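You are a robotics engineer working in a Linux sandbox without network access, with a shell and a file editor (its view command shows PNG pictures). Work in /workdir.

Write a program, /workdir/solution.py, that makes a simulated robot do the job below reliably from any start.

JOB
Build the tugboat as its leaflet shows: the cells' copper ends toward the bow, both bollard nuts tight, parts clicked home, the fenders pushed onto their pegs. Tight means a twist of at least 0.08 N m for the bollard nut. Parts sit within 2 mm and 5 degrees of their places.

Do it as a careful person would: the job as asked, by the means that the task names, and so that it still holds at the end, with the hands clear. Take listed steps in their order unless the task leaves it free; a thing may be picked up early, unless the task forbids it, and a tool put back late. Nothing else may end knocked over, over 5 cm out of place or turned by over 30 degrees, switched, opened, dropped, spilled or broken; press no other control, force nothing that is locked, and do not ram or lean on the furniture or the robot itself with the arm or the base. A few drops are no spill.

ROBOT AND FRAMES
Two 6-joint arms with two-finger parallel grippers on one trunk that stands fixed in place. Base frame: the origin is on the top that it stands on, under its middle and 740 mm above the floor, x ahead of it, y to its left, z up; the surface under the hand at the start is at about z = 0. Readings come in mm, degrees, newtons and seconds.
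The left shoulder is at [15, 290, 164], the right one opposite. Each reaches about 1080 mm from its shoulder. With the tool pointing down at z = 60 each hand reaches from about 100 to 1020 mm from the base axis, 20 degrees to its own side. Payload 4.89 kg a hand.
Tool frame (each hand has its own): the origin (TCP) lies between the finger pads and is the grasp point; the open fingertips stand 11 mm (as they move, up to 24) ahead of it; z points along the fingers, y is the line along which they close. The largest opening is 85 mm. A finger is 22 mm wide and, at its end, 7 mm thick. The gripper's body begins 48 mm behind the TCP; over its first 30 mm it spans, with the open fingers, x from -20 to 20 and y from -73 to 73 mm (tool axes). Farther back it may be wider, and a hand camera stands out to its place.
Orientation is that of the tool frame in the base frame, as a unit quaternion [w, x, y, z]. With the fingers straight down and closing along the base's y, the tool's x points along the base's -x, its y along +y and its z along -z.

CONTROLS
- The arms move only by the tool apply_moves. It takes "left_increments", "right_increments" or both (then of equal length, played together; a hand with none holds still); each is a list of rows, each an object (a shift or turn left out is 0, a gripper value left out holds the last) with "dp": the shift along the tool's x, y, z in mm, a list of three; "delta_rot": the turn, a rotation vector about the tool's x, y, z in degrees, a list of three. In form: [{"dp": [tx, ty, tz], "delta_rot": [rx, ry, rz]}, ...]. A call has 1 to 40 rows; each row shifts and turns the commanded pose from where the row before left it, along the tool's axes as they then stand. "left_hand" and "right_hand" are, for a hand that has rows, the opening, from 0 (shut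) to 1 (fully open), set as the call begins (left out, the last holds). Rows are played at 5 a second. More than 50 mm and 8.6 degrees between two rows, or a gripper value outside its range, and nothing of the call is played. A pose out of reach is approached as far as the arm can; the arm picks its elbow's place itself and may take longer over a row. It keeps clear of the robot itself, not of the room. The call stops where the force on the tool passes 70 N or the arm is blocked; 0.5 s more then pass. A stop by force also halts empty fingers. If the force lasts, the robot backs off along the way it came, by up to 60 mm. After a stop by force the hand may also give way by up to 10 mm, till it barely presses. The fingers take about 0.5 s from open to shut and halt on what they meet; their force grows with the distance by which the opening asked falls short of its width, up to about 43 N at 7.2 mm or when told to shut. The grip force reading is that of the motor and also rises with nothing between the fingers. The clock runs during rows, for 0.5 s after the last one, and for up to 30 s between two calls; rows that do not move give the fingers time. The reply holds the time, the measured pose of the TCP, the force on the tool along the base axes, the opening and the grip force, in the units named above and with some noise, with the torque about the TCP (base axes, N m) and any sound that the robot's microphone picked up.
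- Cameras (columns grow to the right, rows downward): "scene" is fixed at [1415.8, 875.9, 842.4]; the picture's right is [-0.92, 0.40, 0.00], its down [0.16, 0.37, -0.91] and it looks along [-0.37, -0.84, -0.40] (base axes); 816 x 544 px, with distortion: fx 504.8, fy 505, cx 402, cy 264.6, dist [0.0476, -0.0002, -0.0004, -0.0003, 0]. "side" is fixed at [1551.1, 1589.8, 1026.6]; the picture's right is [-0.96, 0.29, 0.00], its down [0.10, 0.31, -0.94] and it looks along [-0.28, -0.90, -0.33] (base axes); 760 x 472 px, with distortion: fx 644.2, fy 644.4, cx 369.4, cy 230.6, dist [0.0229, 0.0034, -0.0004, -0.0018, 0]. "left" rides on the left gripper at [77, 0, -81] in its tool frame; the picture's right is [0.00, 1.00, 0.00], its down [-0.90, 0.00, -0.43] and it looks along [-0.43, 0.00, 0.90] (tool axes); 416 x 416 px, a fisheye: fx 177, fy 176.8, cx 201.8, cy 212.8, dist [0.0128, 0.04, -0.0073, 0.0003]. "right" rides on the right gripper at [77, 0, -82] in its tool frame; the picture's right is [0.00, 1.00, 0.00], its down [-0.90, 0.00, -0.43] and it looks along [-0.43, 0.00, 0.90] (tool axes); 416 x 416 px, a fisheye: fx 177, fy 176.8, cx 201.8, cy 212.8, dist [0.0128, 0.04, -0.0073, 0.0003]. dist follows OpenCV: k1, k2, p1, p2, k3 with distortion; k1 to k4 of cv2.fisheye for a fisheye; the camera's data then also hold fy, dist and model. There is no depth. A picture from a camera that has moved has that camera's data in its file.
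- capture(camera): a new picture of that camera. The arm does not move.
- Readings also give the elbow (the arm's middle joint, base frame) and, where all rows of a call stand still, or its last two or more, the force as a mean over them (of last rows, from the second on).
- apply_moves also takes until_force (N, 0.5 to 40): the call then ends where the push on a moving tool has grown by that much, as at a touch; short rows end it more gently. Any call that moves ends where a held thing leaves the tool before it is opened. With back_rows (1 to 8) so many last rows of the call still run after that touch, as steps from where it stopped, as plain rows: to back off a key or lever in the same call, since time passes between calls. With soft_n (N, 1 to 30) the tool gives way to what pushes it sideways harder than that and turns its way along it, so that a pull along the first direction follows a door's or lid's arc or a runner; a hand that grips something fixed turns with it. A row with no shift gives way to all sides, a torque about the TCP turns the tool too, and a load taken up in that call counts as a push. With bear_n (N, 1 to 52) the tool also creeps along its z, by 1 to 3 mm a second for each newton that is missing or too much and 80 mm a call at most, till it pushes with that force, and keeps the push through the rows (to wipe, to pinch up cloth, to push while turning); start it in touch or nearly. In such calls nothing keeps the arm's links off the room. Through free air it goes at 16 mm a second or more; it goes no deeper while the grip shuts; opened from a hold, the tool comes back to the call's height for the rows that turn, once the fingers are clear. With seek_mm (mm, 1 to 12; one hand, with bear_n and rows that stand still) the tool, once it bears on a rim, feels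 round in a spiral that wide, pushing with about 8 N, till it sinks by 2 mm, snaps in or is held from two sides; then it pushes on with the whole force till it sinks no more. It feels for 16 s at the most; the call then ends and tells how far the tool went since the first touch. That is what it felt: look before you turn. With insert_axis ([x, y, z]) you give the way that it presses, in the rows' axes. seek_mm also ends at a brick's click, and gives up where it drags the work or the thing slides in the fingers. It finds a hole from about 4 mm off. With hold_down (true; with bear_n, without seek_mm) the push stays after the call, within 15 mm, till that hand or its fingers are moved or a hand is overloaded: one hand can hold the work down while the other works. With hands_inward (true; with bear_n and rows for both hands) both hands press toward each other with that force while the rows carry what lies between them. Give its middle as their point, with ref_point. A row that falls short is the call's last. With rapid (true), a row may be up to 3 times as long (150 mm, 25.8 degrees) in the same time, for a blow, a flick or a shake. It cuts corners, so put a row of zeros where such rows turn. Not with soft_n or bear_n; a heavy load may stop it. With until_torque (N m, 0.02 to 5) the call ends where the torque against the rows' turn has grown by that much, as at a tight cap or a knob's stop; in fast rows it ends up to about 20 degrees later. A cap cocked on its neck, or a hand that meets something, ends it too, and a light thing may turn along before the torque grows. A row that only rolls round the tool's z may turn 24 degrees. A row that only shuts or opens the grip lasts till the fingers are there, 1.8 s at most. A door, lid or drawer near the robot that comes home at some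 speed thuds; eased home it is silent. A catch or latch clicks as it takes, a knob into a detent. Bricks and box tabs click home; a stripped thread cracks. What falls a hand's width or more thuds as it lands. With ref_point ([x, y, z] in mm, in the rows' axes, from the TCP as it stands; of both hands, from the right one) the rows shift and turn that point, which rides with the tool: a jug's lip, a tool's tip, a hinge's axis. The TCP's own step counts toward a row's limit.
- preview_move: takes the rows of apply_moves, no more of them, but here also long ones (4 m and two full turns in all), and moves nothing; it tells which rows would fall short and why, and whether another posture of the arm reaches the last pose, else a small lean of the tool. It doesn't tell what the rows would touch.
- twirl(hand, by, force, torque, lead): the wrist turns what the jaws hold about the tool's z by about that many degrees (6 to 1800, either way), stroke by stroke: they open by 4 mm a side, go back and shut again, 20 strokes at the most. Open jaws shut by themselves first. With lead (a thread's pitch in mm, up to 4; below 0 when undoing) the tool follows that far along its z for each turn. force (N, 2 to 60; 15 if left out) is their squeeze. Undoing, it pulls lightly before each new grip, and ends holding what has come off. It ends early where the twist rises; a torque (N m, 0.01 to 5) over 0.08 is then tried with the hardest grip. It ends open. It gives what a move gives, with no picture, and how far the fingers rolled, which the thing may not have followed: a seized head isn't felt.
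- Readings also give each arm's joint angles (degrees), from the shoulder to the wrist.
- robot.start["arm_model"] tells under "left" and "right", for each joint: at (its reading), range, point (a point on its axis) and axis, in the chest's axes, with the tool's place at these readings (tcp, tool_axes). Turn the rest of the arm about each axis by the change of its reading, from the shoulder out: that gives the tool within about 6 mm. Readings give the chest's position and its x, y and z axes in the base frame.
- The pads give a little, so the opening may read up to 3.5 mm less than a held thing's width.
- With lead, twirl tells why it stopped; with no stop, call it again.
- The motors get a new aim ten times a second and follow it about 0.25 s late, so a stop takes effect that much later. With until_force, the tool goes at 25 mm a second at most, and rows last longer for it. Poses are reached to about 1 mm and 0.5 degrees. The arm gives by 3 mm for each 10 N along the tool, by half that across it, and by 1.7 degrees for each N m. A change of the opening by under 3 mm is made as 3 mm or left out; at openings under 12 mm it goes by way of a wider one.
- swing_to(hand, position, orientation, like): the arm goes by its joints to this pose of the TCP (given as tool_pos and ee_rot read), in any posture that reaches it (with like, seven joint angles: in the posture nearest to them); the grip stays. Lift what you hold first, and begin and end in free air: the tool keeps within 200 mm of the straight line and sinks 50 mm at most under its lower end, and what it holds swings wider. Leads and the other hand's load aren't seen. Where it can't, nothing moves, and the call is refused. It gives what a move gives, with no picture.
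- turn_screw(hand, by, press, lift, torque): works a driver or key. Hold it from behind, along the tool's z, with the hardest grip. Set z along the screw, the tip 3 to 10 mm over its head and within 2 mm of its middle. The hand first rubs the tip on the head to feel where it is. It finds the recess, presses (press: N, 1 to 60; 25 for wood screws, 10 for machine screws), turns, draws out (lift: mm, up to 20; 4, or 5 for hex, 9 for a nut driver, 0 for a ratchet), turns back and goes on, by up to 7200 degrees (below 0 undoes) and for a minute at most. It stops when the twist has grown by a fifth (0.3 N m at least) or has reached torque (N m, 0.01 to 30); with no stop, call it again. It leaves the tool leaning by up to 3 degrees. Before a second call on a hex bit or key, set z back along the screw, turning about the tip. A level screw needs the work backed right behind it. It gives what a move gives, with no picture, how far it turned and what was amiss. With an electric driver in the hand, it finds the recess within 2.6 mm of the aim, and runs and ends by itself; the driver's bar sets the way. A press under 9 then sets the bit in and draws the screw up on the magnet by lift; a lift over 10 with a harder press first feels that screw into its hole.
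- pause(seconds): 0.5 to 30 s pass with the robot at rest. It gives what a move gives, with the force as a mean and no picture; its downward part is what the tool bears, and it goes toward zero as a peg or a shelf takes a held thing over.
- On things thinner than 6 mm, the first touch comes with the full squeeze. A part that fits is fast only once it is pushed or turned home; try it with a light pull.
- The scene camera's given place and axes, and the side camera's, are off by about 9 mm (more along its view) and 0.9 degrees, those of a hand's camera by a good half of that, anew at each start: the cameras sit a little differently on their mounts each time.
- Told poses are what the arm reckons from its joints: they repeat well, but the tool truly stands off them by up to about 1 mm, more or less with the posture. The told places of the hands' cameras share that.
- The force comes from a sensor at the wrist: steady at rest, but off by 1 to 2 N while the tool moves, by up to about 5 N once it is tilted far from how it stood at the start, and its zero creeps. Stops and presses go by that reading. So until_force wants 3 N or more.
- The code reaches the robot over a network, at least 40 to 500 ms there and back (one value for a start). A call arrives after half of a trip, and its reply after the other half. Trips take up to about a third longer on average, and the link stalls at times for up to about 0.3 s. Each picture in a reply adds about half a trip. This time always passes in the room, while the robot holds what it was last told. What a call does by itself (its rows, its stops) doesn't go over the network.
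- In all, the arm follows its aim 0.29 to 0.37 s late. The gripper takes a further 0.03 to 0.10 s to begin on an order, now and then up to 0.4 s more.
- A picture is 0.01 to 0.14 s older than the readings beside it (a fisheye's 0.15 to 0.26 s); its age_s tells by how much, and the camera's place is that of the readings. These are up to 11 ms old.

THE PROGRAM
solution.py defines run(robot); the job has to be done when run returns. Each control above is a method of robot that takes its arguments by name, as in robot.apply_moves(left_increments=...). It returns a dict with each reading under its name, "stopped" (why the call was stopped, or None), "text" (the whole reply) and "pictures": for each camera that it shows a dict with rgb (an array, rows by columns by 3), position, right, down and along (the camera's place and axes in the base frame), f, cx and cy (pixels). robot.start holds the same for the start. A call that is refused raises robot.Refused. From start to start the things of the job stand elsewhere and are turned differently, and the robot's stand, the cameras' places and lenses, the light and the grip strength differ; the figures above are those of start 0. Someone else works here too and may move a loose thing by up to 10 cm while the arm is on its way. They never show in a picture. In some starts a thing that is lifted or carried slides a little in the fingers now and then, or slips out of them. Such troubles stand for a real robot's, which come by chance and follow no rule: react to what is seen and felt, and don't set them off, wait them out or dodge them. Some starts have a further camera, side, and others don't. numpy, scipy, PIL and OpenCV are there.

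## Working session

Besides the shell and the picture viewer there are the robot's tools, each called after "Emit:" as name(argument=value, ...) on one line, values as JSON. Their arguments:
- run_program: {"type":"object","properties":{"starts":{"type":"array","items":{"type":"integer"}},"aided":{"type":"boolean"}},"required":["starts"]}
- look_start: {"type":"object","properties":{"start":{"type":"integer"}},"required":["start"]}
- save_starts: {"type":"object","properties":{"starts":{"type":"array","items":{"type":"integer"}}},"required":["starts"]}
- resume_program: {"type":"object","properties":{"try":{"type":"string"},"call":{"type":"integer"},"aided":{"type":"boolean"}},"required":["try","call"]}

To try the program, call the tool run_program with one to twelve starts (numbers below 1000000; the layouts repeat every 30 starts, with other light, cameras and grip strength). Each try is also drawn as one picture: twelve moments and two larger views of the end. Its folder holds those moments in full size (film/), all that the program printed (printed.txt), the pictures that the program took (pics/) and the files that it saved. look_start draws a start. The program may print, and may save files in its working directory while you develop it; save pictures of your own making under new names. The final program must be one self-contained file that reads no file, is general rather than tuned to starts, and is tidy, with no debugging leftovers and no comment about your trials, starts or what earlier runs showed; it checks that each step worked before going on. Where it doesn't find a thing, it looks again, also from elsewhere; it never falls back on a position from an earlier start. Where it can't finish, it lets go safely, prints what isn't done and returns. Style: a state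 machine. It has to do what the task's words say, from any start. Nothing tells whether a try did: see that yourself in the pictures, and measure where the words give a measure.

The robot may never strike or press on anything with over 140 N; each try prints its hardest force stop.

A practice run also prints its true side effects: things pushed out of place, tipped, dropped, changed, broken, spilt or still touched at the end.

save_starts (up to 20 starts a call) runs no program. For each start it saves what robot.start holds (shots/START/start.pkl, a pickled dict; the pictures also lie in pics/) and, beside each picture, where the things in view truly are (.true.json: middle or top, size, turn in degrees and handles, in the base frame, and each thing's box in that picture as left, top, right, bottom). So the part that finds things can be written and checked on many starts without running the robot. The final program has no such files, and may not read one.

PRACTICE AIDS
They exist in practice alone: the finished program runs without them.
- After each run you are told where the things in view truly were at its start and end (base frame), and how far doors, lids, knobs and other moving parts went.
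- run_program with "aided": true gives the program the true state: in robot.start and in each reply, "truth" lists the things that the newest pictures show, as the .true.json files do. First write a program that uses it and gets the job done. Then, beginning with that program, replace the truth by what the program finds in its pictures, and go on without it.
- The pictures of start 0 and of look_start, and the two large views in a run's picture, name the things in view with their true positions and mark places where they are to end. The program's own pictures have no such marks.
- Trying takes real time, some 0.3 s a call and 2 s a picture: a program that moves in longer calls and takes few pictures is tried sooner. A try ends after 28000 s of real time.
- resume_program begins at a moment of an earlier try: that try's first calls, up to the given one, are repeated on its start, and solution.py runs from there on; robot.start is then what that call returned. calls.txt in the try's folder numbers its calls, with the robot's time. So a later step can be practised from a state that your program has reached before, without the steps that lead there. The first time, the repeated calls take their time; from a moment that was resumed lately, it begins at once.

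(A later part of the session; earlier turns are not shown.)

Emit:
run_program(starts=[5,13,26,17,0,6,21,15], aided=true)

```text
start 5: the program ran to its end; ended at 881 s after 515 calls; force stops 0; side effects: none; picture: runs/015_start5/film.png
truly, at the start (base frame, mm): ballast slug middle [657.0, -156.0, 20.0], turned 77.0 degrees; ballast slug middle [622.0, -322.0, 20.0], turned 171.0 degrees; tugboat deck middle [610.0, -10.0, 26.0], turned 90.0 degrees; tire fender middle [459.0, -266.0, 27.0], turned 90.0 degrees; tire fender middle [459.0, -206.0, 27.0], turned 90.0 degrees; tire fender middle [411.0, -266.0, 27.0], turned 90.0 degrees; tire fender middle [411.0, -206.0, 27.0], turned 90.0 degrees; boat motor middle [509.0, -176.0, 17.0], turned 96.0 degrees; green cell middle [681.0, -340.0, 7.0], turned 51.0 degrees; green cell middle [465.0, -328.0, 16.0], turned -164.0 degrees; bollard nut middle [483.0, 291.0, 18.0], turned 92.0 degrees; bollard nut middle [665.0, 238.0, 18.0], turned 24.0 degrees; tugboat cabin middle [420.0, 205.0, 29.0], turned 90.0 degrees; tow winch middle [693.0, 147.0, 10.0], turned 23.0 degrees; wheelhouse middle [493.0, 160.0, 26.0], turned -45.0 degrees; smokestack middle [585.0, 153.0, 31.0], turned 90.0 degrees
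truly, at the end (base frame, mm): ballast slug middle [657.0, -156.0, 20.0], turned 77.0 degrees; ballast slug middle [622.0, -322.0, 20.0], turned 171.0 degrees; tugboat deck middle [461.0, -11.0, 58.0], turned 90.0 degrees; tire fender middle [459.0, -266.0, 27.0], turned 90.0 degrees; tire fender middle [459.0, -206.0, 27.0], turned 90.0 degrees; tire fender middle [411.0, -266.0, 27.0], turned 90.0 degrees; tire fender middle [411.0, -206.0, 27.0], turned 90.0 degrees; boat motor middle [509.0, -176.0, 17.0], turned 96.0 degrees; green cell middle [681.0, -340.0, 7.0], turned 51.0 degrees; green cell middle [465.0, -328.0, 16.0], turned -164.0 degrees; bollard nut middle [483.0, 291.0, 18.0], turned 92.0 degrees; bollard nut middle [665.0, 238.0, 18.0], turned 24.0 degrees; tugboat cabin middle [461.0, 1.0, 75.0], turned 90.0 degrees; tow winch middle [693.0, 147.0, 10.0], turned 23.0 degrees; wheelhouse middle [461.0, 20.0, 102.0], turned 90.0 degrees; smokestack middle [585.0, 153.0, 31.0], turned 90.0 degrees
Not fitted: roof, mast, smokestack, stack ring, forward starboard fender, aft starboard fender, forward slug, aft slug, port cell, starboard cell, motor, bow nut, stern nut, winch, forward port fender, aft port fender
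troubles {'3pick': 17} MB 289

start 13: the program ran to its end; ended at 1191 s after 433 calls; force stops 0; side effects: none; picture: runs/015_start13/film.png
truly, at the start (base frame, mm): ballast slug middle [584.0, -176.0, 20.0], turned 88.0 degrees; ballast slug middle [508.0, -353.0, 10.0], turned 172.0 degrees; tugboat deck middle [610.0, -10.0, 26.0], turned 90.0 degrees; tire fender middle [459.0, -266.0, 27.0], turned 90.0 degrees; tire fender middle [459.0, -206.0, 27.0], turned 90.0 degrees; tire fender middle [411.0, -266.0, 27.0], turned 90.0 degrees; tire fender middle [411.0, -206.0, 27.0], turned 90.0 degrees; boat motor middle [371.0, -351.0, 10.0], turned 8.0 degrees; green cell middle [632.0, -250.0, 16.0], turned 179.0 degrees; green cell middle [642.0, -311.0, 16.0], turned 73.0 degrees; bollard nut middle [593.0, 301.0, 18.0], turned 81.0 degrees; bollard nut middle [437.0, 309.0, 18.0], turned -18.0 degrees; tugboat cabin middle [426.0, 245.0, 29.0], turned 2.0 degrees; tow winch middle [633.0, 262.0, 19.0], turned -76.0 degrees; wheelhouse middle [508.0, 162.0, 26.0], turned 90.0 degrees; smokestack middle [650.0, 345.0, 13.0], turned 95.0 degrees
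truly, at the end (base frame, mm): ballast slug middle [584.0, -176.0, 20.0], turned 88.0 degrees; ballast slug middle [508.0, -353.0, 10.0], turned 172.0 degrees; tugboat deck middle [459.0, -11.0, 58.0], turned 90.0 degrees; tire fender middle [459.0, -270.0, 27.0], turned 91.0 degrees; tire fender middle [459.0, -209.0, 27.0], turned 88.0 degrees; tire fender middle [411.0, -269.0, 27.0], turned 89.0 degrees; tire fender middle [411.0, -209.0, 27.0], turned 89.0 degrees; boat motor middle [371.0, -351.0, 10.0], turned 8.0 degrees; green cell middle [632.0, -250.0, 16.0], turned 179.0 degrees; green cell middle [642.0, -311.0, 16.0], turned 73.0 degrees; bollard nut middle [593.0, 301.0, 18.0], turned 81.0 degrees; bollard nut middle [437.0, 309.0, 18.0], turned -18.0 degrees; tugboat cabin middle [426.0, 245.0, 29.0], turned 2.0 degrees; tow winch middle [633.0, 262.0, 19.0], turned -76.0 degrees; wheelhouse middle [508.0, 162.0, 26.0], turned 90.0 degrees; smokestack middle [650.0, 345.0, 13.0], turned 95.0 degrees
Not fitted: forward starboard fender, aft starboard fender, forward port fender, aft port fender, winch, forward slug, aft slug, port cell, starboard cell, motor, bow nut, stern nut, cabin, smokestack, wheelhouse, stack ring, roof, mast
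troubles {'1pick': 17} MB 269

start 26: the program ran to its end; ended at 1052 s after 527 calls; force stops 0; side effects: none; picture: runs/015_start26/film.png
truly, at the start (base frame, mm): ballast slug middle [533.0, -255.0, 20.0], turned -15.0 degrees; ballast slug middle [579.0, -372.0, 20.0], turned 118.0 degrees; tugboat deck middle [610.0, -60.0, 26.0], turned 90.0 degrees; tire fender middle [459.0, -316.0, 27.0], turned 90.0 degrees; tire fender middle [459.0, -256.0, 27.0], turned 90.0 degrees; tire fender middle [411.0, -316.0, 27.0], turned 90.0 degrees; tire fender middle [411.0, -256.0, 27.0], turned 90.0 degrees; boat motor middle [526.0, -385.0, 15.0], turned -151.0 degrees; green cell middle [493.0, -412.0, 7.0], turned 53.0 degrees; green cell middle [695.0, -339.0, 12.0], turned -158.0 degrees; bollard nut middle [572.0, 119.0, 18.0], turned 92.0 degrees; bollard nut middle [673.0, 123.0, 18.0], turned 171.0 degrees; tugboat cabin middle [419.0, 209.0, 29.0], turned -132.0 degrees; tow winch middle [621.0, 261.0, 17.0], turned 46.0 degrees; wheelhouse middle [503.0, 104.0, 26.0], turned 173.0 degrees; smokestack middle [528.0, 254.0, 22.0], turned -53.0 degrees
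truly, at the end (base frame, mm): ballast slug middle [533.0, -255.0, 20.0], turned -15.0 degrees; ballast slug middle [579.0, -372.0, 20.0], turned 118.0 degrees; tugboat deck middle [460.0, -59.0, 58.0], turned 90.0 degrees; tire fender middle [459.0, -316.0, 27.0], turned 90.0 degrees; tire fender middle [459.0, -256.0, 27.0], turned 90.0 degrees; tire fender middle [411.0, -316.0, 27.0], turned 90.0 degrees; tire fender middle [411.0, -256.0, 27.0], turned 90.0 degrees; boat motor middle [526.0, -386.0, 15.0], turned -152.0 degrees; green cell middle [493.0, -412.0, 7.0], turned 53.0 degrees; green cell middle [695.0, -339.0, 12.0], turned -158.0 degrees; bollard nut middle [572.0, 119.0, 18.0], turned 92.0 degrees; bollard nut middle [673.0, 123.0, 18.0], turned 171.0 degrees; tugboat cabin middle [460.0, -47.0, 75.0], turned 90.0 degrees; tow winch middle [621.0, 262.0, 17.0], turned 46.0 degrees; wheelhouse middle [460.0, -28.0, 102.0], turned 90.0 degrees; smokestack middle [528.0, 254.0, 22.0], turned -53.0 degrees
Not fitted: roof, mast, forward starboard fender, forward port fender, forward slug, aft slug, port cell, starboard cell, motor, bow nut, stern nut, winch, smokestack, stack ring, aft starboard fender, aft port fender
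troubles {'3pick': 17} MB 288

start 17: the program ran to its end; ended at 964 s after 495 calls; force stops 0; side effects: none; picture: runs/015_start17/film.png
truly, at the start (base frame, mm): ballast slug middle [639.0, -196.0, 20.0], turned -58.0 degrees; ballast slug middle [501.0, -278.0, 20.0], turned -166.0 degrees; tugboat deck middle [610.0, -10.0, 26.0], turned 90.0 degrees; tire fender middle [459.0, -266.0, 27.0], turned 90.0 degrees; tire fender middle [459.0, -206.0, 27.0], turned 90.0 degrees; tire fender middle [411.0, -266.0, 27.0], turned 90.0 degrees; tire fender middle [411.0, -206.0, 27.0], turned 90.0 degrees; boat motor middle [593.0, -177.0, 17.0], turned 102.0 degrees; green cell middle [535.0, -194.0, 16.0], turned 128.0 degrees; green cell middle [525.0, -383.0, 7.0], turned -165.0 degrees; bollard nut middle [696.0, 220.0, 9.0], turned -77.0 degrees; bollard nut middle [564.0, 306.0, 18.0], turned 2.0 degrees; tugboat cabin middle [424.0, 233.0, 29.0], turned 102.0 degrees; tow winch middle [642.0, 203.0, 19.0], turned 1.0 degrees; wheelhouse middle [509.0, 318.0, 24.0], turned -165.0 degrees; smokestack middle [564.0, 205.0, 22.0], turned 172.0 degrees
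truly, at the end (base frame, mm): ballast slug middle [639.0, -196.0, 20.0], turned -58.0 degrees; ballast slug middle [501.0, -278.0, 20.0], turned -166.0 degrees; tugboat deck middle [455.0, -8.0, 58.0], turned 89.0 degrees; tire fender middle [459.0, -266.0, 27.0], turned 90.0 degrees; tire fender middle [459.0, -206.0, 27.0], turned 90.0 degrees; tire fender middle [411.0, -266.0, 27.0], turned 90.0 degrees; tire fender middle [411.0, -206.0, 27.0], turned 90.0 degrees; boat motor middle [593.0, -177.0, 17.0], turned 102.0 degrees; green cell middle [535.0, -194.0, 16.0], turned 128.0 degrees; green cell middle [525.0, -383.0, 7.0], turned -165.0 degrees; bollard nut middle [696.0, 220.0, 9.0], turned -77.0 degrees; bollard nut middle [564.0, 306.0, 18.0], turned 2.0 degrees; tugboat cabin middle [455.0, 4.0, 75.0], turned 89.0 degrees; tow winch middle [643.0, 203.0, 19.0], turned 1.0 degrees; wheelhouse middle [456.0, 23.0, 102.0], turned 89.0 degrees; smokestack middle [564.0, 206.0, 22.0], turned 172.0 degrees
Not fitted: roof, mast, winch, smokestack, stack ring, forward slug, aft slug, port cell, starboard cell, motor, bow nut, stern nut, forward starboard fender, aft starboard fender, forward port fender, aft port fender
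troubles {'3pick': 16} MB 301

start 0: the program ran to its end; ended at 1673 s after 638 calls; force stops 0; side effects: none; picture: runs/015_start0/film.png
truly, at the start (base frame, mm): ballast slug middle [587.0, -413.0, 20.0], turned -73.0 degrees; ballast slug middle [619.0, -281.0, 20.0], turned 131.0 degrees; tugboat deck middle [610.0, -110.0, 26.0], turned 90.0 degrees; tire fender middle [459.0, -366.0, 27.0], turned 90.0 degrees; tire fender middle [459.0, -306.0, 27.0], turned 90.0 degrees; tire fender middle [411.0, -366.0, 27.0], turned 90.0 degrees; tire fender middle [411.0, -306.0, 27.0], turned 90.0 degrees; boat motor middle [650.0, -426.0, 17.0], turned 90.0 degrees; green cell middle [508.0, -263.0, 16.0], turned 1.0 degrees; green cell middle [531.0, -410.0, 16.0], turned 170.0 degrees; bollard nut middle [601.0, 41.0, 18.0], turned 68.0 degrees; bollard nut middle [635.0, 184.0, 18.0], turned -92.0 degrees; tugboat cabin middle [419.0, 134.0, 29.0], turned -162.0 degrees; tow winch middle [633.0, 89.0, 19.0], turned -78.0 degrees; wheelhouse middle [508.0, 62.0, 26.0], turned 90.0 degrees; smokestack middle [432.0, 266.0, 13.0], turned -83.0 degrees
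truly, at the end (base frame, mm): ballast slug middle [465.0, -40.0, 26.0], turned -102.0 degrees; ballast slug middle [466.0, -72.0, 26.0], turned -3.0 degrees; tugboat deck middle [465.0, -106.0, 58.0], turned 90.0 degrees; tire fender middle [460.0, -370.0, 27.0], turned 90.0 degrees; tire fender middle [460.0, -310.0, 27.0], turned 90.0 degrees; tire fender middle [412.0, -368.0, 27.0], turned 89.0 degrees; tire fender middle [412.0, -310.0, 27.0], turned 89.0 degrees; boat motor middle [465.0, -180.0, 29.0], turned 90.0 degrees; green cell middle [509.0, -261.0, 16.0], turned 1.0 degrees; green cell middle [532.0, -408.0, 16.0], turned 170.0 degrees; bollard nut middle [602.0, 41.0, 18.0], turned 68.0 degrees; bollard nut middle [636.0, 184.0, 18.0], turned -92.0 degrees; tugboat cabin middle [420.0, 134.0, 29.0], turned -162.0 degrees; tow winch middle [634.0, 90.0, 19.0], turned -78.0 degrees; wheelhouse middle [509.0, 62.0, 26.0], turned 90.0 degrees; smokestack middle [432.0, 266.0, 13.0], turned -83.0 degrees
Not fitted: forward starboard fender, forward port fender, port cell, starboard cell, bow nut, stern nut, winch, cabin, smokestack, wheelhouse, stack ring, roof, mast, aft starboard fender, aft port fender
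troubles {'4pick': 17} MB 352

start 6: the program ran to its end; ended at 1953 s after 779 calls; force stops 0; side effects: none; picture: runs/015_start6/film.png
truly, at the start (base frame, mm): ballast slug middle [515.0, -255.0, 20.0], turned -6.0 degrees; ballast slug middle [597.0, -264.0, 20.0], turned -133.0 degrees; tugboat deck middle [610.0, -110.0, 26.0], turned 90.0 degrees; tire fender middle [459.0, -366.0, 27.0], turned 90.0 degrees; tire fender middle [459.0, -306.0, 27.0], turned 90.0 degrees; tire fender middle [411.0, -366.0, 27.0], turned 90.0 degrees; tire fender middle [411.0, -306.0, 27.0], turned 90.0 degrees; boat motor middle [693.0, -282.0, 10.0], turned -167.0 degrees; green cell middle [599.0, -319.0, 16.0], turned -138.0 degrees; green cell middle [592.0, -439.0, 7.0], turned -1.0 degrees; bollard nut middle [495.0, 257.0, 9.0], turned 61.0 degrees; bollard nut middle [574.0, 202.0, 18.0], turned 8.0 degrees; tugboat cabin middle [350.0, 171.0, 27.0], turned 15.0 degrees; tow winch middle [684.0, 64.0, 14.0], turned -47.0 degrees; wheelhouse middle [452.0, 206.0, 26.0], turned -96.0 degrees; smokestack middle [505.0, 49.0, 22.0], turned -9.0 degrees
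truly, at the end (base frame, mm): ballast slug middle [516.0, -255.0, 20.0], turned -6.0 degrees; ballast slug middle [598.0, -264.0, 20.0], turned -133.0 degrees; tugboat deck middle [466.0, -103.0, 58.0], turned 85.0 degrees; tire fender middle [459.0, -366.0, 27.0], turned 88.0 degrees; tire fender middle [461.0, -305.0, 27.0], turned 89.0 degrees; tire fender middle [412.0, -364.0, 27.0], turned 87.0 degrees; tire fender middle [413.0, -303.0, 27.0], turned 85.0 degrees; boat motor middle [459.0, -177.0, 29.0], turned 86.0 degrees; green cell middle [600.0, -319.0, 16.0], turned -137.0 degrees; green cell middle [448.0, -120.0, 28.0], turned 85.0 degrees; bollard nut middle [495.0, 257.0, 9.0], turned 61.0 degrees; bollard nut middle [575.0, 202.0, 18.0], turned 8.0 degrees; tugboat cabin middle [467.0, -92.0, 75.0], turned 85.0 degrees; tow winch middle [461.0, -161.0, 68.0], turned 85.0 degrees; wheelhouse middle [453.0, 206.0, 26.0], turned -96.0 degrees; smokestack middle [505.0, 49.0, 22.0], turned -9.0 degrees
Not fitted: forward starboard fender, forward port fender, forward slug, aft slug, starboard cell, bow nut, stern nut, smokestack, wheelhouse, stack ring, roof, mast, aft starboard fender, aft port fender
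troubles {'0pick': 1, '5pick': 17} MB 357

start 21: the program ran to its end; ended at 1392 s after 707 calls; force stops 0; side effects: none; picture: runs/015_start21/film.png
truly, at the start (base frame, mm): ballast slug middle [623.0, -281.0, 20.0], turned 150.0 degrees; ballast slug middle [562.0, -455.0, 10.0], turned 175.0 degrees; tugboat deck middle [610.0, -110.0, 26.0], turned 90.0 degrees; tire fender middle [459.0, -366.0, 27.0], turned 90.0 degrees; tire fender middle [459.0, -306.0, 27.0], turned 90.0 degrees; tire fender middle [411.0, -366.0, 27.0], turned 90.0 degrees; tire fender middle [411.0, -306.0, 27.0], turned 90.0 degrees; boat motor middle [528.0, -288.0, 17.0], turned 25.0 degrees; green cell middle [494.0, -386.0, 16.0], turned 82.0 degrees; green cell middle [673.0, -487.0, 7.0], turned 27.0 degrees; bollard nut middle [669.0, 78.0, 18.0], turned -169.0 degrees; bollard nut middle [625.0, 172.0, 18.0], turned -10.0 degrees; tugboat cabin middle [388.0, 178.0, 29.0], turned 108.0 degrees; tow winch middle [680.0, 212.0, 14.0], turned 9.0 degrees; wheelhouse middle [524.0, 63.0, 26.0], turned -90.0 degrees; smokestack middle [484.0, 199.0, 22.0], turned -41.0 degrees
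truly, at the end (base frame, mm): ballast slug middle [467.0, -39.0, 26.0], turned -112.0 degrees; ballast slug middle [466.0, -71.0, 26.0], turned 154.0 degrees; tugboat deck middle [465.0, -105.0, 58.0], turned 88.0 degrees; tire fender middle [460.0, -366.0, 27.0], turned 90.0 degrees; tire fender middle [460.0, -306.0, 27.0], turned 90.0 degrees; tire fender middle [412.0, -366.0, 27.0], turned 90.0 degrees; tire fender middle [412.0, -306.0, 27.0], turned 90.0 degrees; boat motor middle [461.0, -179.0, 29.0], turned 88.0 degrees; green cell middle [494.0, -386.0, 16.0], turned 82.0 degrees; green cell middle [673.0, -487.0, 7.0], turned 27.0 degrees; bollard nut middle [670.0, 78.0, 18.0], turned -169.0 degrees; bollard nut middle [626.0, 172.0, 18.0], turned -10.0 degrees; tugboat cabin middle [466.0, -93.0, 75.0], turned 88.0 degrees; tow winch middle [681.0, 213.0, 14.0], turned 10.0 degrees; wheelhouse middle [466.0, -74.0, 102.0], turned 88.0 degrees; smokestack middle [484.0, 199.0, 22.0], turned -41.0 degrees
Not fitted: roof, mast, port cell, starboard cell, bow nut, stern nut, winch, smokestack, stack ring, forward starboard fender, aft starboard fender, forward port fender, aft port fender
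troubles {'6pick': 17} MB 352

start 15: the program ran to its end; ended at 830 s after 471 calls; force stops 0; side effects: none; picture: runs/015_start15/film.png
truly, at the start (base frame, mm): ballast slug middle [600.0, -322.0, 20.0], turned 90.0 degrees; ballast slug middle [588.0, -369.0, 20.0], turned -49.0 degrees; tugboat deck middle [560.0, -60.0, 26.0], turned 90.0 degrees; tire fender middle [409.0, -316.0, 27.0], turned 90.0 degrees; tire fender middle [409.0, -256.0, 27.0], turned 90.0 degrees; tire fender middle [361.0, -316.0, 27.0], turned 90.0 degrees; tire fender middle [361.0, -256.0, 27.0], turned 90.0 degrees; boat motor middle [502.0, -376.0, 17.0], turned -142.0 degrees; green cell middle [557.0, -289.0, 16.0], turned -96.0 degrees; green cell middle [458.0, -322.0, 16.0], turned -99.0 degrees; bollard nut middle [490.0, 249.0, 18.0], turned 17.0 degrees; bollard nut middle [607.0, 100.0, 18.0], turned -161.0 degrees; tugboat cabin middle [375.0, 118.0, 29.0], turned 98.0 degrees; tow winch middle [607.0, 286.0, 13.0], turned 72.0 degrees; wheelhouse middle [480.0, 112.0, 26.0], turned -126.0 degrees; smokestack middle [598.0, -212.0, 22.0], turned 162.0 degrees
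truly, at the end (base frame, mm): ballast slug middle [600.0, -322.0, 20.0], turned 90.0 degrees; ballast slug middle [588.0, -369.0, 20.0], turned -49.0 degrees; tugboat deck middle [410.0, -60.0, 58.0], turned 90.0 degrees; tire fender middle [409.0, -316.0, 27.0], turned 90.0 degrees; tire fender middle [409.0, -256.0, 27.0], turned 90.0 degrees; tire fender middle [361.0, -316.0, 27.0], turned 90.0 degrees; tire fender middle [361.0, -256.0, 27.0], turned 90.0 degrees; boat motor middle [503.0, -376.0, 17.0], turned -142.0 degrees; green cell middle [555.0, -289.0, 16.0], turned -96.0 degrees; green cell middle [456.0, -322.0, 16.0], turned -99.0 degrees; bollard nut middle [490.0, 249.0, 18.0], turned 17.0 degrees; bollard nut middle [607.0, 100.0, 18.0], turned -161.0 degrees; tugboat cabin middle [410.0, -48.0, 75.0], turned 90.0 degrees; tow winch middle [607.0, 286.0, 13.0], turned 72.0 degrees; wheelhouse middle [410.0, -29.0, 102.0], turned 90.0 degrees; smokestack middle [597.0, -214.0, 22.0], turned -128.0 degrees
Not fitted: roof, mast, winch, smokestack, stack ring, forward slug, aft slug, port cell, starboard cell, motor, bow nut, stern nut, forward starboard fender, aft starboard fender, forward port fender, aft port fender
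troubles {'3pick': 17} MB 274
```

```bash
cd /workdir && ls && ls runs | tail -30 && wc -l src/*.py dev/*.py && cat dev/plan.txt
```

```text
dev
mk.sh
pics
runs
shots
solution.py
src
start0
tmp
010_start15
010_start27
010_start6
011_start0
011_start13
011_start5
012_start0
012_start13
012_start5
012_start6
013_start0
013_start11
013_start15
013_start17
013_start21
013_start24
013_start26
013_start7
014_start13
014_start26
014_start5
014_start6
015_start0
015_start13
015_start15
015_start17
015_start21
015_start26
015_start5
015_start6
    19 src/00_head.py
   208 src/10_geom.py
   216 src/20_kit.py
   384 src/30_view.py
   275 src/40_find.py
   177 src/50_arm.py
   116 src/60_shop.py
   212 src/70_plan.py
   501 src/80_states.py
    22 dev/e1.py
    24 dev/e2.py
    27 dev/e3.py
    59 dev/e4.py
    27 dev/e5.py
    12 dev/e6.py
     9 dev/e7.py
    86 dev/hook.py
    23 dev/t1.py
    56 dev/xlib.py
  2453 total
{5: [5,9,11,13,14,10,12,15,16], 13: [5,15,16,17,18,8], 26: [5,9,11,13,14,15,17], 17: [5,9,11,13,14,8,10,12], 0: [4,0,1,5,15,17], 6: [4,2,5,8,9,15,17], 21: [0,1,4,5,9,11,13,14], 15: [5,9,11,13,14,8,10,12]}
```

```bash
cd /workdir && cat runs/015_start5/trace.txt | head -150
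```

```text
  wake>find_hull v0 cpu0 
  find_hull>calibrate v0 cpu10 
  calibrate>survey v4 cpu12 leaflet [320.3 -50.4] -0.3
  survey>choose v18 cpu29 
== 0 deck call 79 t115
  examine>pick v36 cpu4 deck [610.1 -11.9  26.2] up [0.0, 0.01, 1.0] dtrue [-0.1  1.9 -0.2] tilt 0
    feel6 r at [611.1 -12.3  45.7] F[-0.1 -0.1  0. ] w60.4  
  pick>route v39 cpu1 r tilt 1 yaw 90 load [-0.3  0.  19.8] ry [  -0. -180.   -0.]
  align>insert v41 cpu1 r tilt 0 yaw 90 load [-0.3 -0.  19.8] slip 0.02/0.96 [-0.4  0.  -0.1] [0. 0. 0.] boat [459.1 -10.8] 89.9 dtrue [-1.9  0.1 -0.5]
    feel4.0 r err [ 0.1 -0.7  0.6] F[-0.1  0.1  1. ] w48.0 row 6 (right hand): TOUCH 
    bear30 r err [ 0.1 -0.7 -0.1] F[-3.1 -0.5 26.9] w48.0  
    bear48.0 r err [ 0.3 -1.  -0.5] F[-9.7 -4.8 45.2] w48.0  
  insert>check v43 cpu0 
  check>press v43 cpu1 off [-0.4 -0.   0.2] ang 0.6 share 1.00 true [ 1.2 -0.2 -0.2]
    feel4.0 r at [460.3 -11.6  88.9] F[0.5 0.1 1.4] w0.0 row 7 (right hand): TOUCH 
    bear48.0 r at [460.7 -11.3  88.6] F[-8.3 -6.3 50.2] w0.0  
  press>check v45 cpu0 
  check>tick_off v45 cpu1 off [-0.3 -0.1  0.1] ang 0.6 share 1.01 true [ 2.   0.1 -0.2]
== 1 cabin call 119 t214
  examine>pick v47 cpu5 cabin [420.3 204.2  29. ] up [0.0, -0.0, 1.0] dtrue [-0.3  0.8  0. ] tilt 0
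    feel6 l at [420.  204.3  38.3] F[0.4 0.  0.4] w68.4  
  pick>route v50 cpu1 l tilt 0 yaw -90 load [-0.1  0.   9.6] ry [180.   0.  -0.]
  align>insert v52 cpu1 l tilt 0 yaw -90 load [-0.1 -0.   9.6] slip 0.03/0.41 [-0.7  0.   0. ] [-0.  -0.5 -0. ] boat [459.8 -10.8] 89.8 dtrue [1.4 0.1 0.4]
    feel4.0 l err [ 0.3 -0.3  1.1] F[ 0.3 -0.7  0.6] w56.0 row 4 (left hand): TOUCH 
    bear30 l err [-0.5 -0.8  0.8] F[-3.7  3.9 28.3] w56.0  
    bear48.0 l err [-0.5 -0.9 -0.4] F[-7.9  6.4 46.9] w56.0  {'heard': 'snap'}
  insert>check v54 cpu0 
  check>tick_off v54 cpu0 off [-0.5 -0.3 -0.9] ang 1.0 share 0.62 true [ 0.8 -0.4 -0.3]
== 2 wheelhouse call 153 t270
  examine>pick v56 cpu5 wheelhouse [493.1 159.1  26. ] up [-0.0, 0.0, 1.0] dtrue [-0.1  0.9  0. ] tilt 0
    feel6 l at [492.8 159.   40.3] F[ 0.2 -0.2  0.5] w50.4  
  pick>route v59 cpu1 l tilt 0 yaw -136 load [ 0.3  0.1 14.5] ry [-127. -127.    0.]
  align>insert v61 cpu1 l tilt 0 yaw 0 load [ 0.3  0.1 14.5] slip 0.07/0.27 [-0.5 -0.   0. ] [-3.9  0.   0. ] boat [460.5 -11. ] 89.8 dtrue [ 0.2  0.  -0.4]
    feel4.0 l err [ 0.1 -0.6  0.8] F[ 0.4 -0.7  1.1] w38.0 row 3 (left hand): TOUCH 
    bear30 l err [ 0.3 -1.  -0.3] F[-3.5  3.7 30.6] w38.0  {'heard': 'snap'}
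  insert>check v63 cpu0 
  check>tick_off v63 cpu1 off [-0.8 -0.7 -1. ] ang 1.2 share 0.38 true [ 0.   0.2 -0.3]
== 3 roof call 187 t325
  examine>pick v65 cpu2 roof [507.4 241.2  17.8] up [-0.0, 0.0, 1.0]
    feel6 l at [508.1 240.8  33.8] F[ 0.5 -0.2  0.1] w58.4  
  pick TROUBLE Trouble('the fingers did not close well on the roof') t354 v68
  recover>choose v69 cpu0 
== 3 roof call 207 t356
  examine>pick v69 cpu2 roof [507.4 239.9  17.8] up [-0.0, 0.0, 1.0]
    feel6 l at [507.4 239.9  33.4] F[ 0.4 -0.5  0.6] w58.4  
  pick TROUBLE Trouble('the fingers did not close well on the roof') t374 v72
  recover>choose v73 cpu0 
== 3 roof call 220 t376
  examine>pick v73 cpu2 roof [506.8 240.1  17.8] up [-0.0, 0.0, 1.0]
    feel6 l at [507.1 240.1  33. ] F[0.4 0.  0.1] w58.4  
  pick TROUBLE Trouble('the fingers did not close well on the roof') t401 v76
  recover>choose v77 cpu0 
== 3 roof call 239 t403
  examine>pick v77 cpu2 roof [505.7 239.6  17.8] up [-0.0, 0.0, 1.0]
    feel6 r at [505.4 240.5  33.8] F[ 0.6 -0.3  0.1] w58.0  
  pick TROUBLE Trouble('the fingers did not close well on the roof') t434 v80
  recover>choose v81 cpu0 
== 3 roof call 260 t436
  examine>pick v81 cpu2 roof [504.8 239.9  17.8] up [-0.0, 0.0, 1.0]
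    feel6 r at [506.1 240.6  33.5] F[ 0.4 -0.6  0.2] w57.6  
  pick TROUBLE Trouble('the fingers did not close well on the roof') t471 v84
  recover>choose v85 cpu0 
== 3 roof call 280 t473
  examine>pick v85 cpu2 roof [504.7 239.9  17.8] up [-0.0, 0.0, 1.0]
    feel6 r at [506.  239.9  33.1] F[-0.4 -0.7  0.9] w57.6  
  pick TROUBLE Trouble('the fingers did not close well on the roof') t512 v88
  recover>choose v89 cpu0 
== 3 roof call 302 t514
  examine>pick v89 cpu2 roof [504.8 239.4  17.8] up [0.0, 0.0, 1.0]
    feel6 r at [505.1 239.1  33. ] F[ 0.5 -0.1  0.7] w58.9  
  pick TROUBLE Trouble('the fingers did not close well on the roof') t554 v92
  recover>choose v93 cpu0 
== 3 roof call 326 t557
  examine>pick v93 cpu2 roof [504.7 238.2  17.8] up [-0.0, 0.0, 1.0]
    feel6 l at [504.3 238.6  33.4] F[-0.1 -0.4  0.2] w58.4  
  pick TROUBLE Trouble('the fingers did not close well on the roof') t588 v96
  recover>choose v97 cpu0 
== 3 roof call 344 t590
  examine>pick v97 cpu2 roof [503.4 238.3  17.8] up [-0.0, 0.0, 1.0]
    feel6 l at [503.4 238.1  33.2] F[ 0.1 -0.7  0.6] w58.4  
  pick TROUBLE Trouble('the fingers did not close well on the roof') t616 v100
  recover>choose v101 cpu0 
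== 3 roof call 364 t618
  examine>pick v101 cpu2 roof [502.6 237.8  17.8] up [-0.0, 0.0, 1.0]
    feel6 l at [503.2 237.8  33.1] F[ 0.2 -0.6  0.9] w58.4  
  pick TROUBLE Trouble('the fingers did not close well on the roof') t638 v104
  recover>choose v105 cpu0 
== 3 roof call 377 t640
  examine>pick v105 cpu2 roof [503.  237.1  17.8] up [0.0, 0.0, 1.0]
    feel6 r at [502.6 237.1  32.9] F[ 0.2 -0.3  0.5] w58.9  
  pick TROUBLE Trouble('the fingers did not close well on the roof') t673 v108
  recover>choose v109 cpu0 
== 3 roof call 398 t675
  examine>pick v109 cpu2 roof [502.2 236.8  17.8] up [0.0, 0.0, 1.0]
    feel6 r at [503.5 237.9  33.1] F[ 0.  -0.3  1. ] w58.9  
  pick TROUBLE Trouble('the fingers did not close well on the roof') t712 v112
  recover>choose v113 cpu0 
== 3 roof call 419 t714
  examine>pick v113 cpu2 roof [502.  236.9  17.8] up [-0.0, 0.0, 1.0]
    feel6 r at [503.2 236.7  32.4] F[ 0.4 -0.1  0.7] w58.9  
  pick TROUBLE Trouble('the fingers did not close well on the roof') t750 v116
  recover>choose v117 cpu0 
== 3 roof call 440 t752
  examine>pick v117 cpu2 roof [502.4 236.5  17.8] up [0.0, 0.0, 1.0]
    feel6 r at [502.6 235.9  33.6] F[-0.6 -0.2  0.6] w58.9  
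  pick TROUBLE Trouble('the fingers did not close well on the roof') t788 v120
  recover>choose v121 cpu0 
== 3 roof call 459 t790
  examine>pick v121 cpu2 roof [502.2 236.   17.8] up [0.0, 0.0, 1.0]
    feel6 l at [501.3 235.7  33.3] F[ 0.2 -0.6  0.9] w58.4  
  pick TROUBLE Trouble('the fingers did not close well on the roof') t825 v124
  recover>choose v125 cpu0 
== 3 roof call 478 t826
  examine>pick v125 cpu2 roof [501.2 235.8  17.8] up [0.0, 0.0, 1.0]
    feel6 l at [500.5 236.2  32.8] F[ 0.5 -0.4  0.7] w58.4  
  pick TROUBLE Trouble('the fingers did not close well on the roof') t852 v128
  recover>choose v129 cpu0 
== 3 roof call 498 t854
  examine>pick v129 cpu2 roof [499.9 236.   17.8] up [-0.0, 0.0, 1.0]
    feel6 l at [499.7 235.8  33.1] F[ 0.8 -0.6  0.9] w58.4  
  pick TROUBLE Trouble('the fingers did not close well on the roof') t877 v132
  set_down>None v133 cpu0 
  put_leaflet_back>None v133 cpu0 leaflet [320.3 -50.4] -0.3
  withdraw>None v133 cpu0 
```

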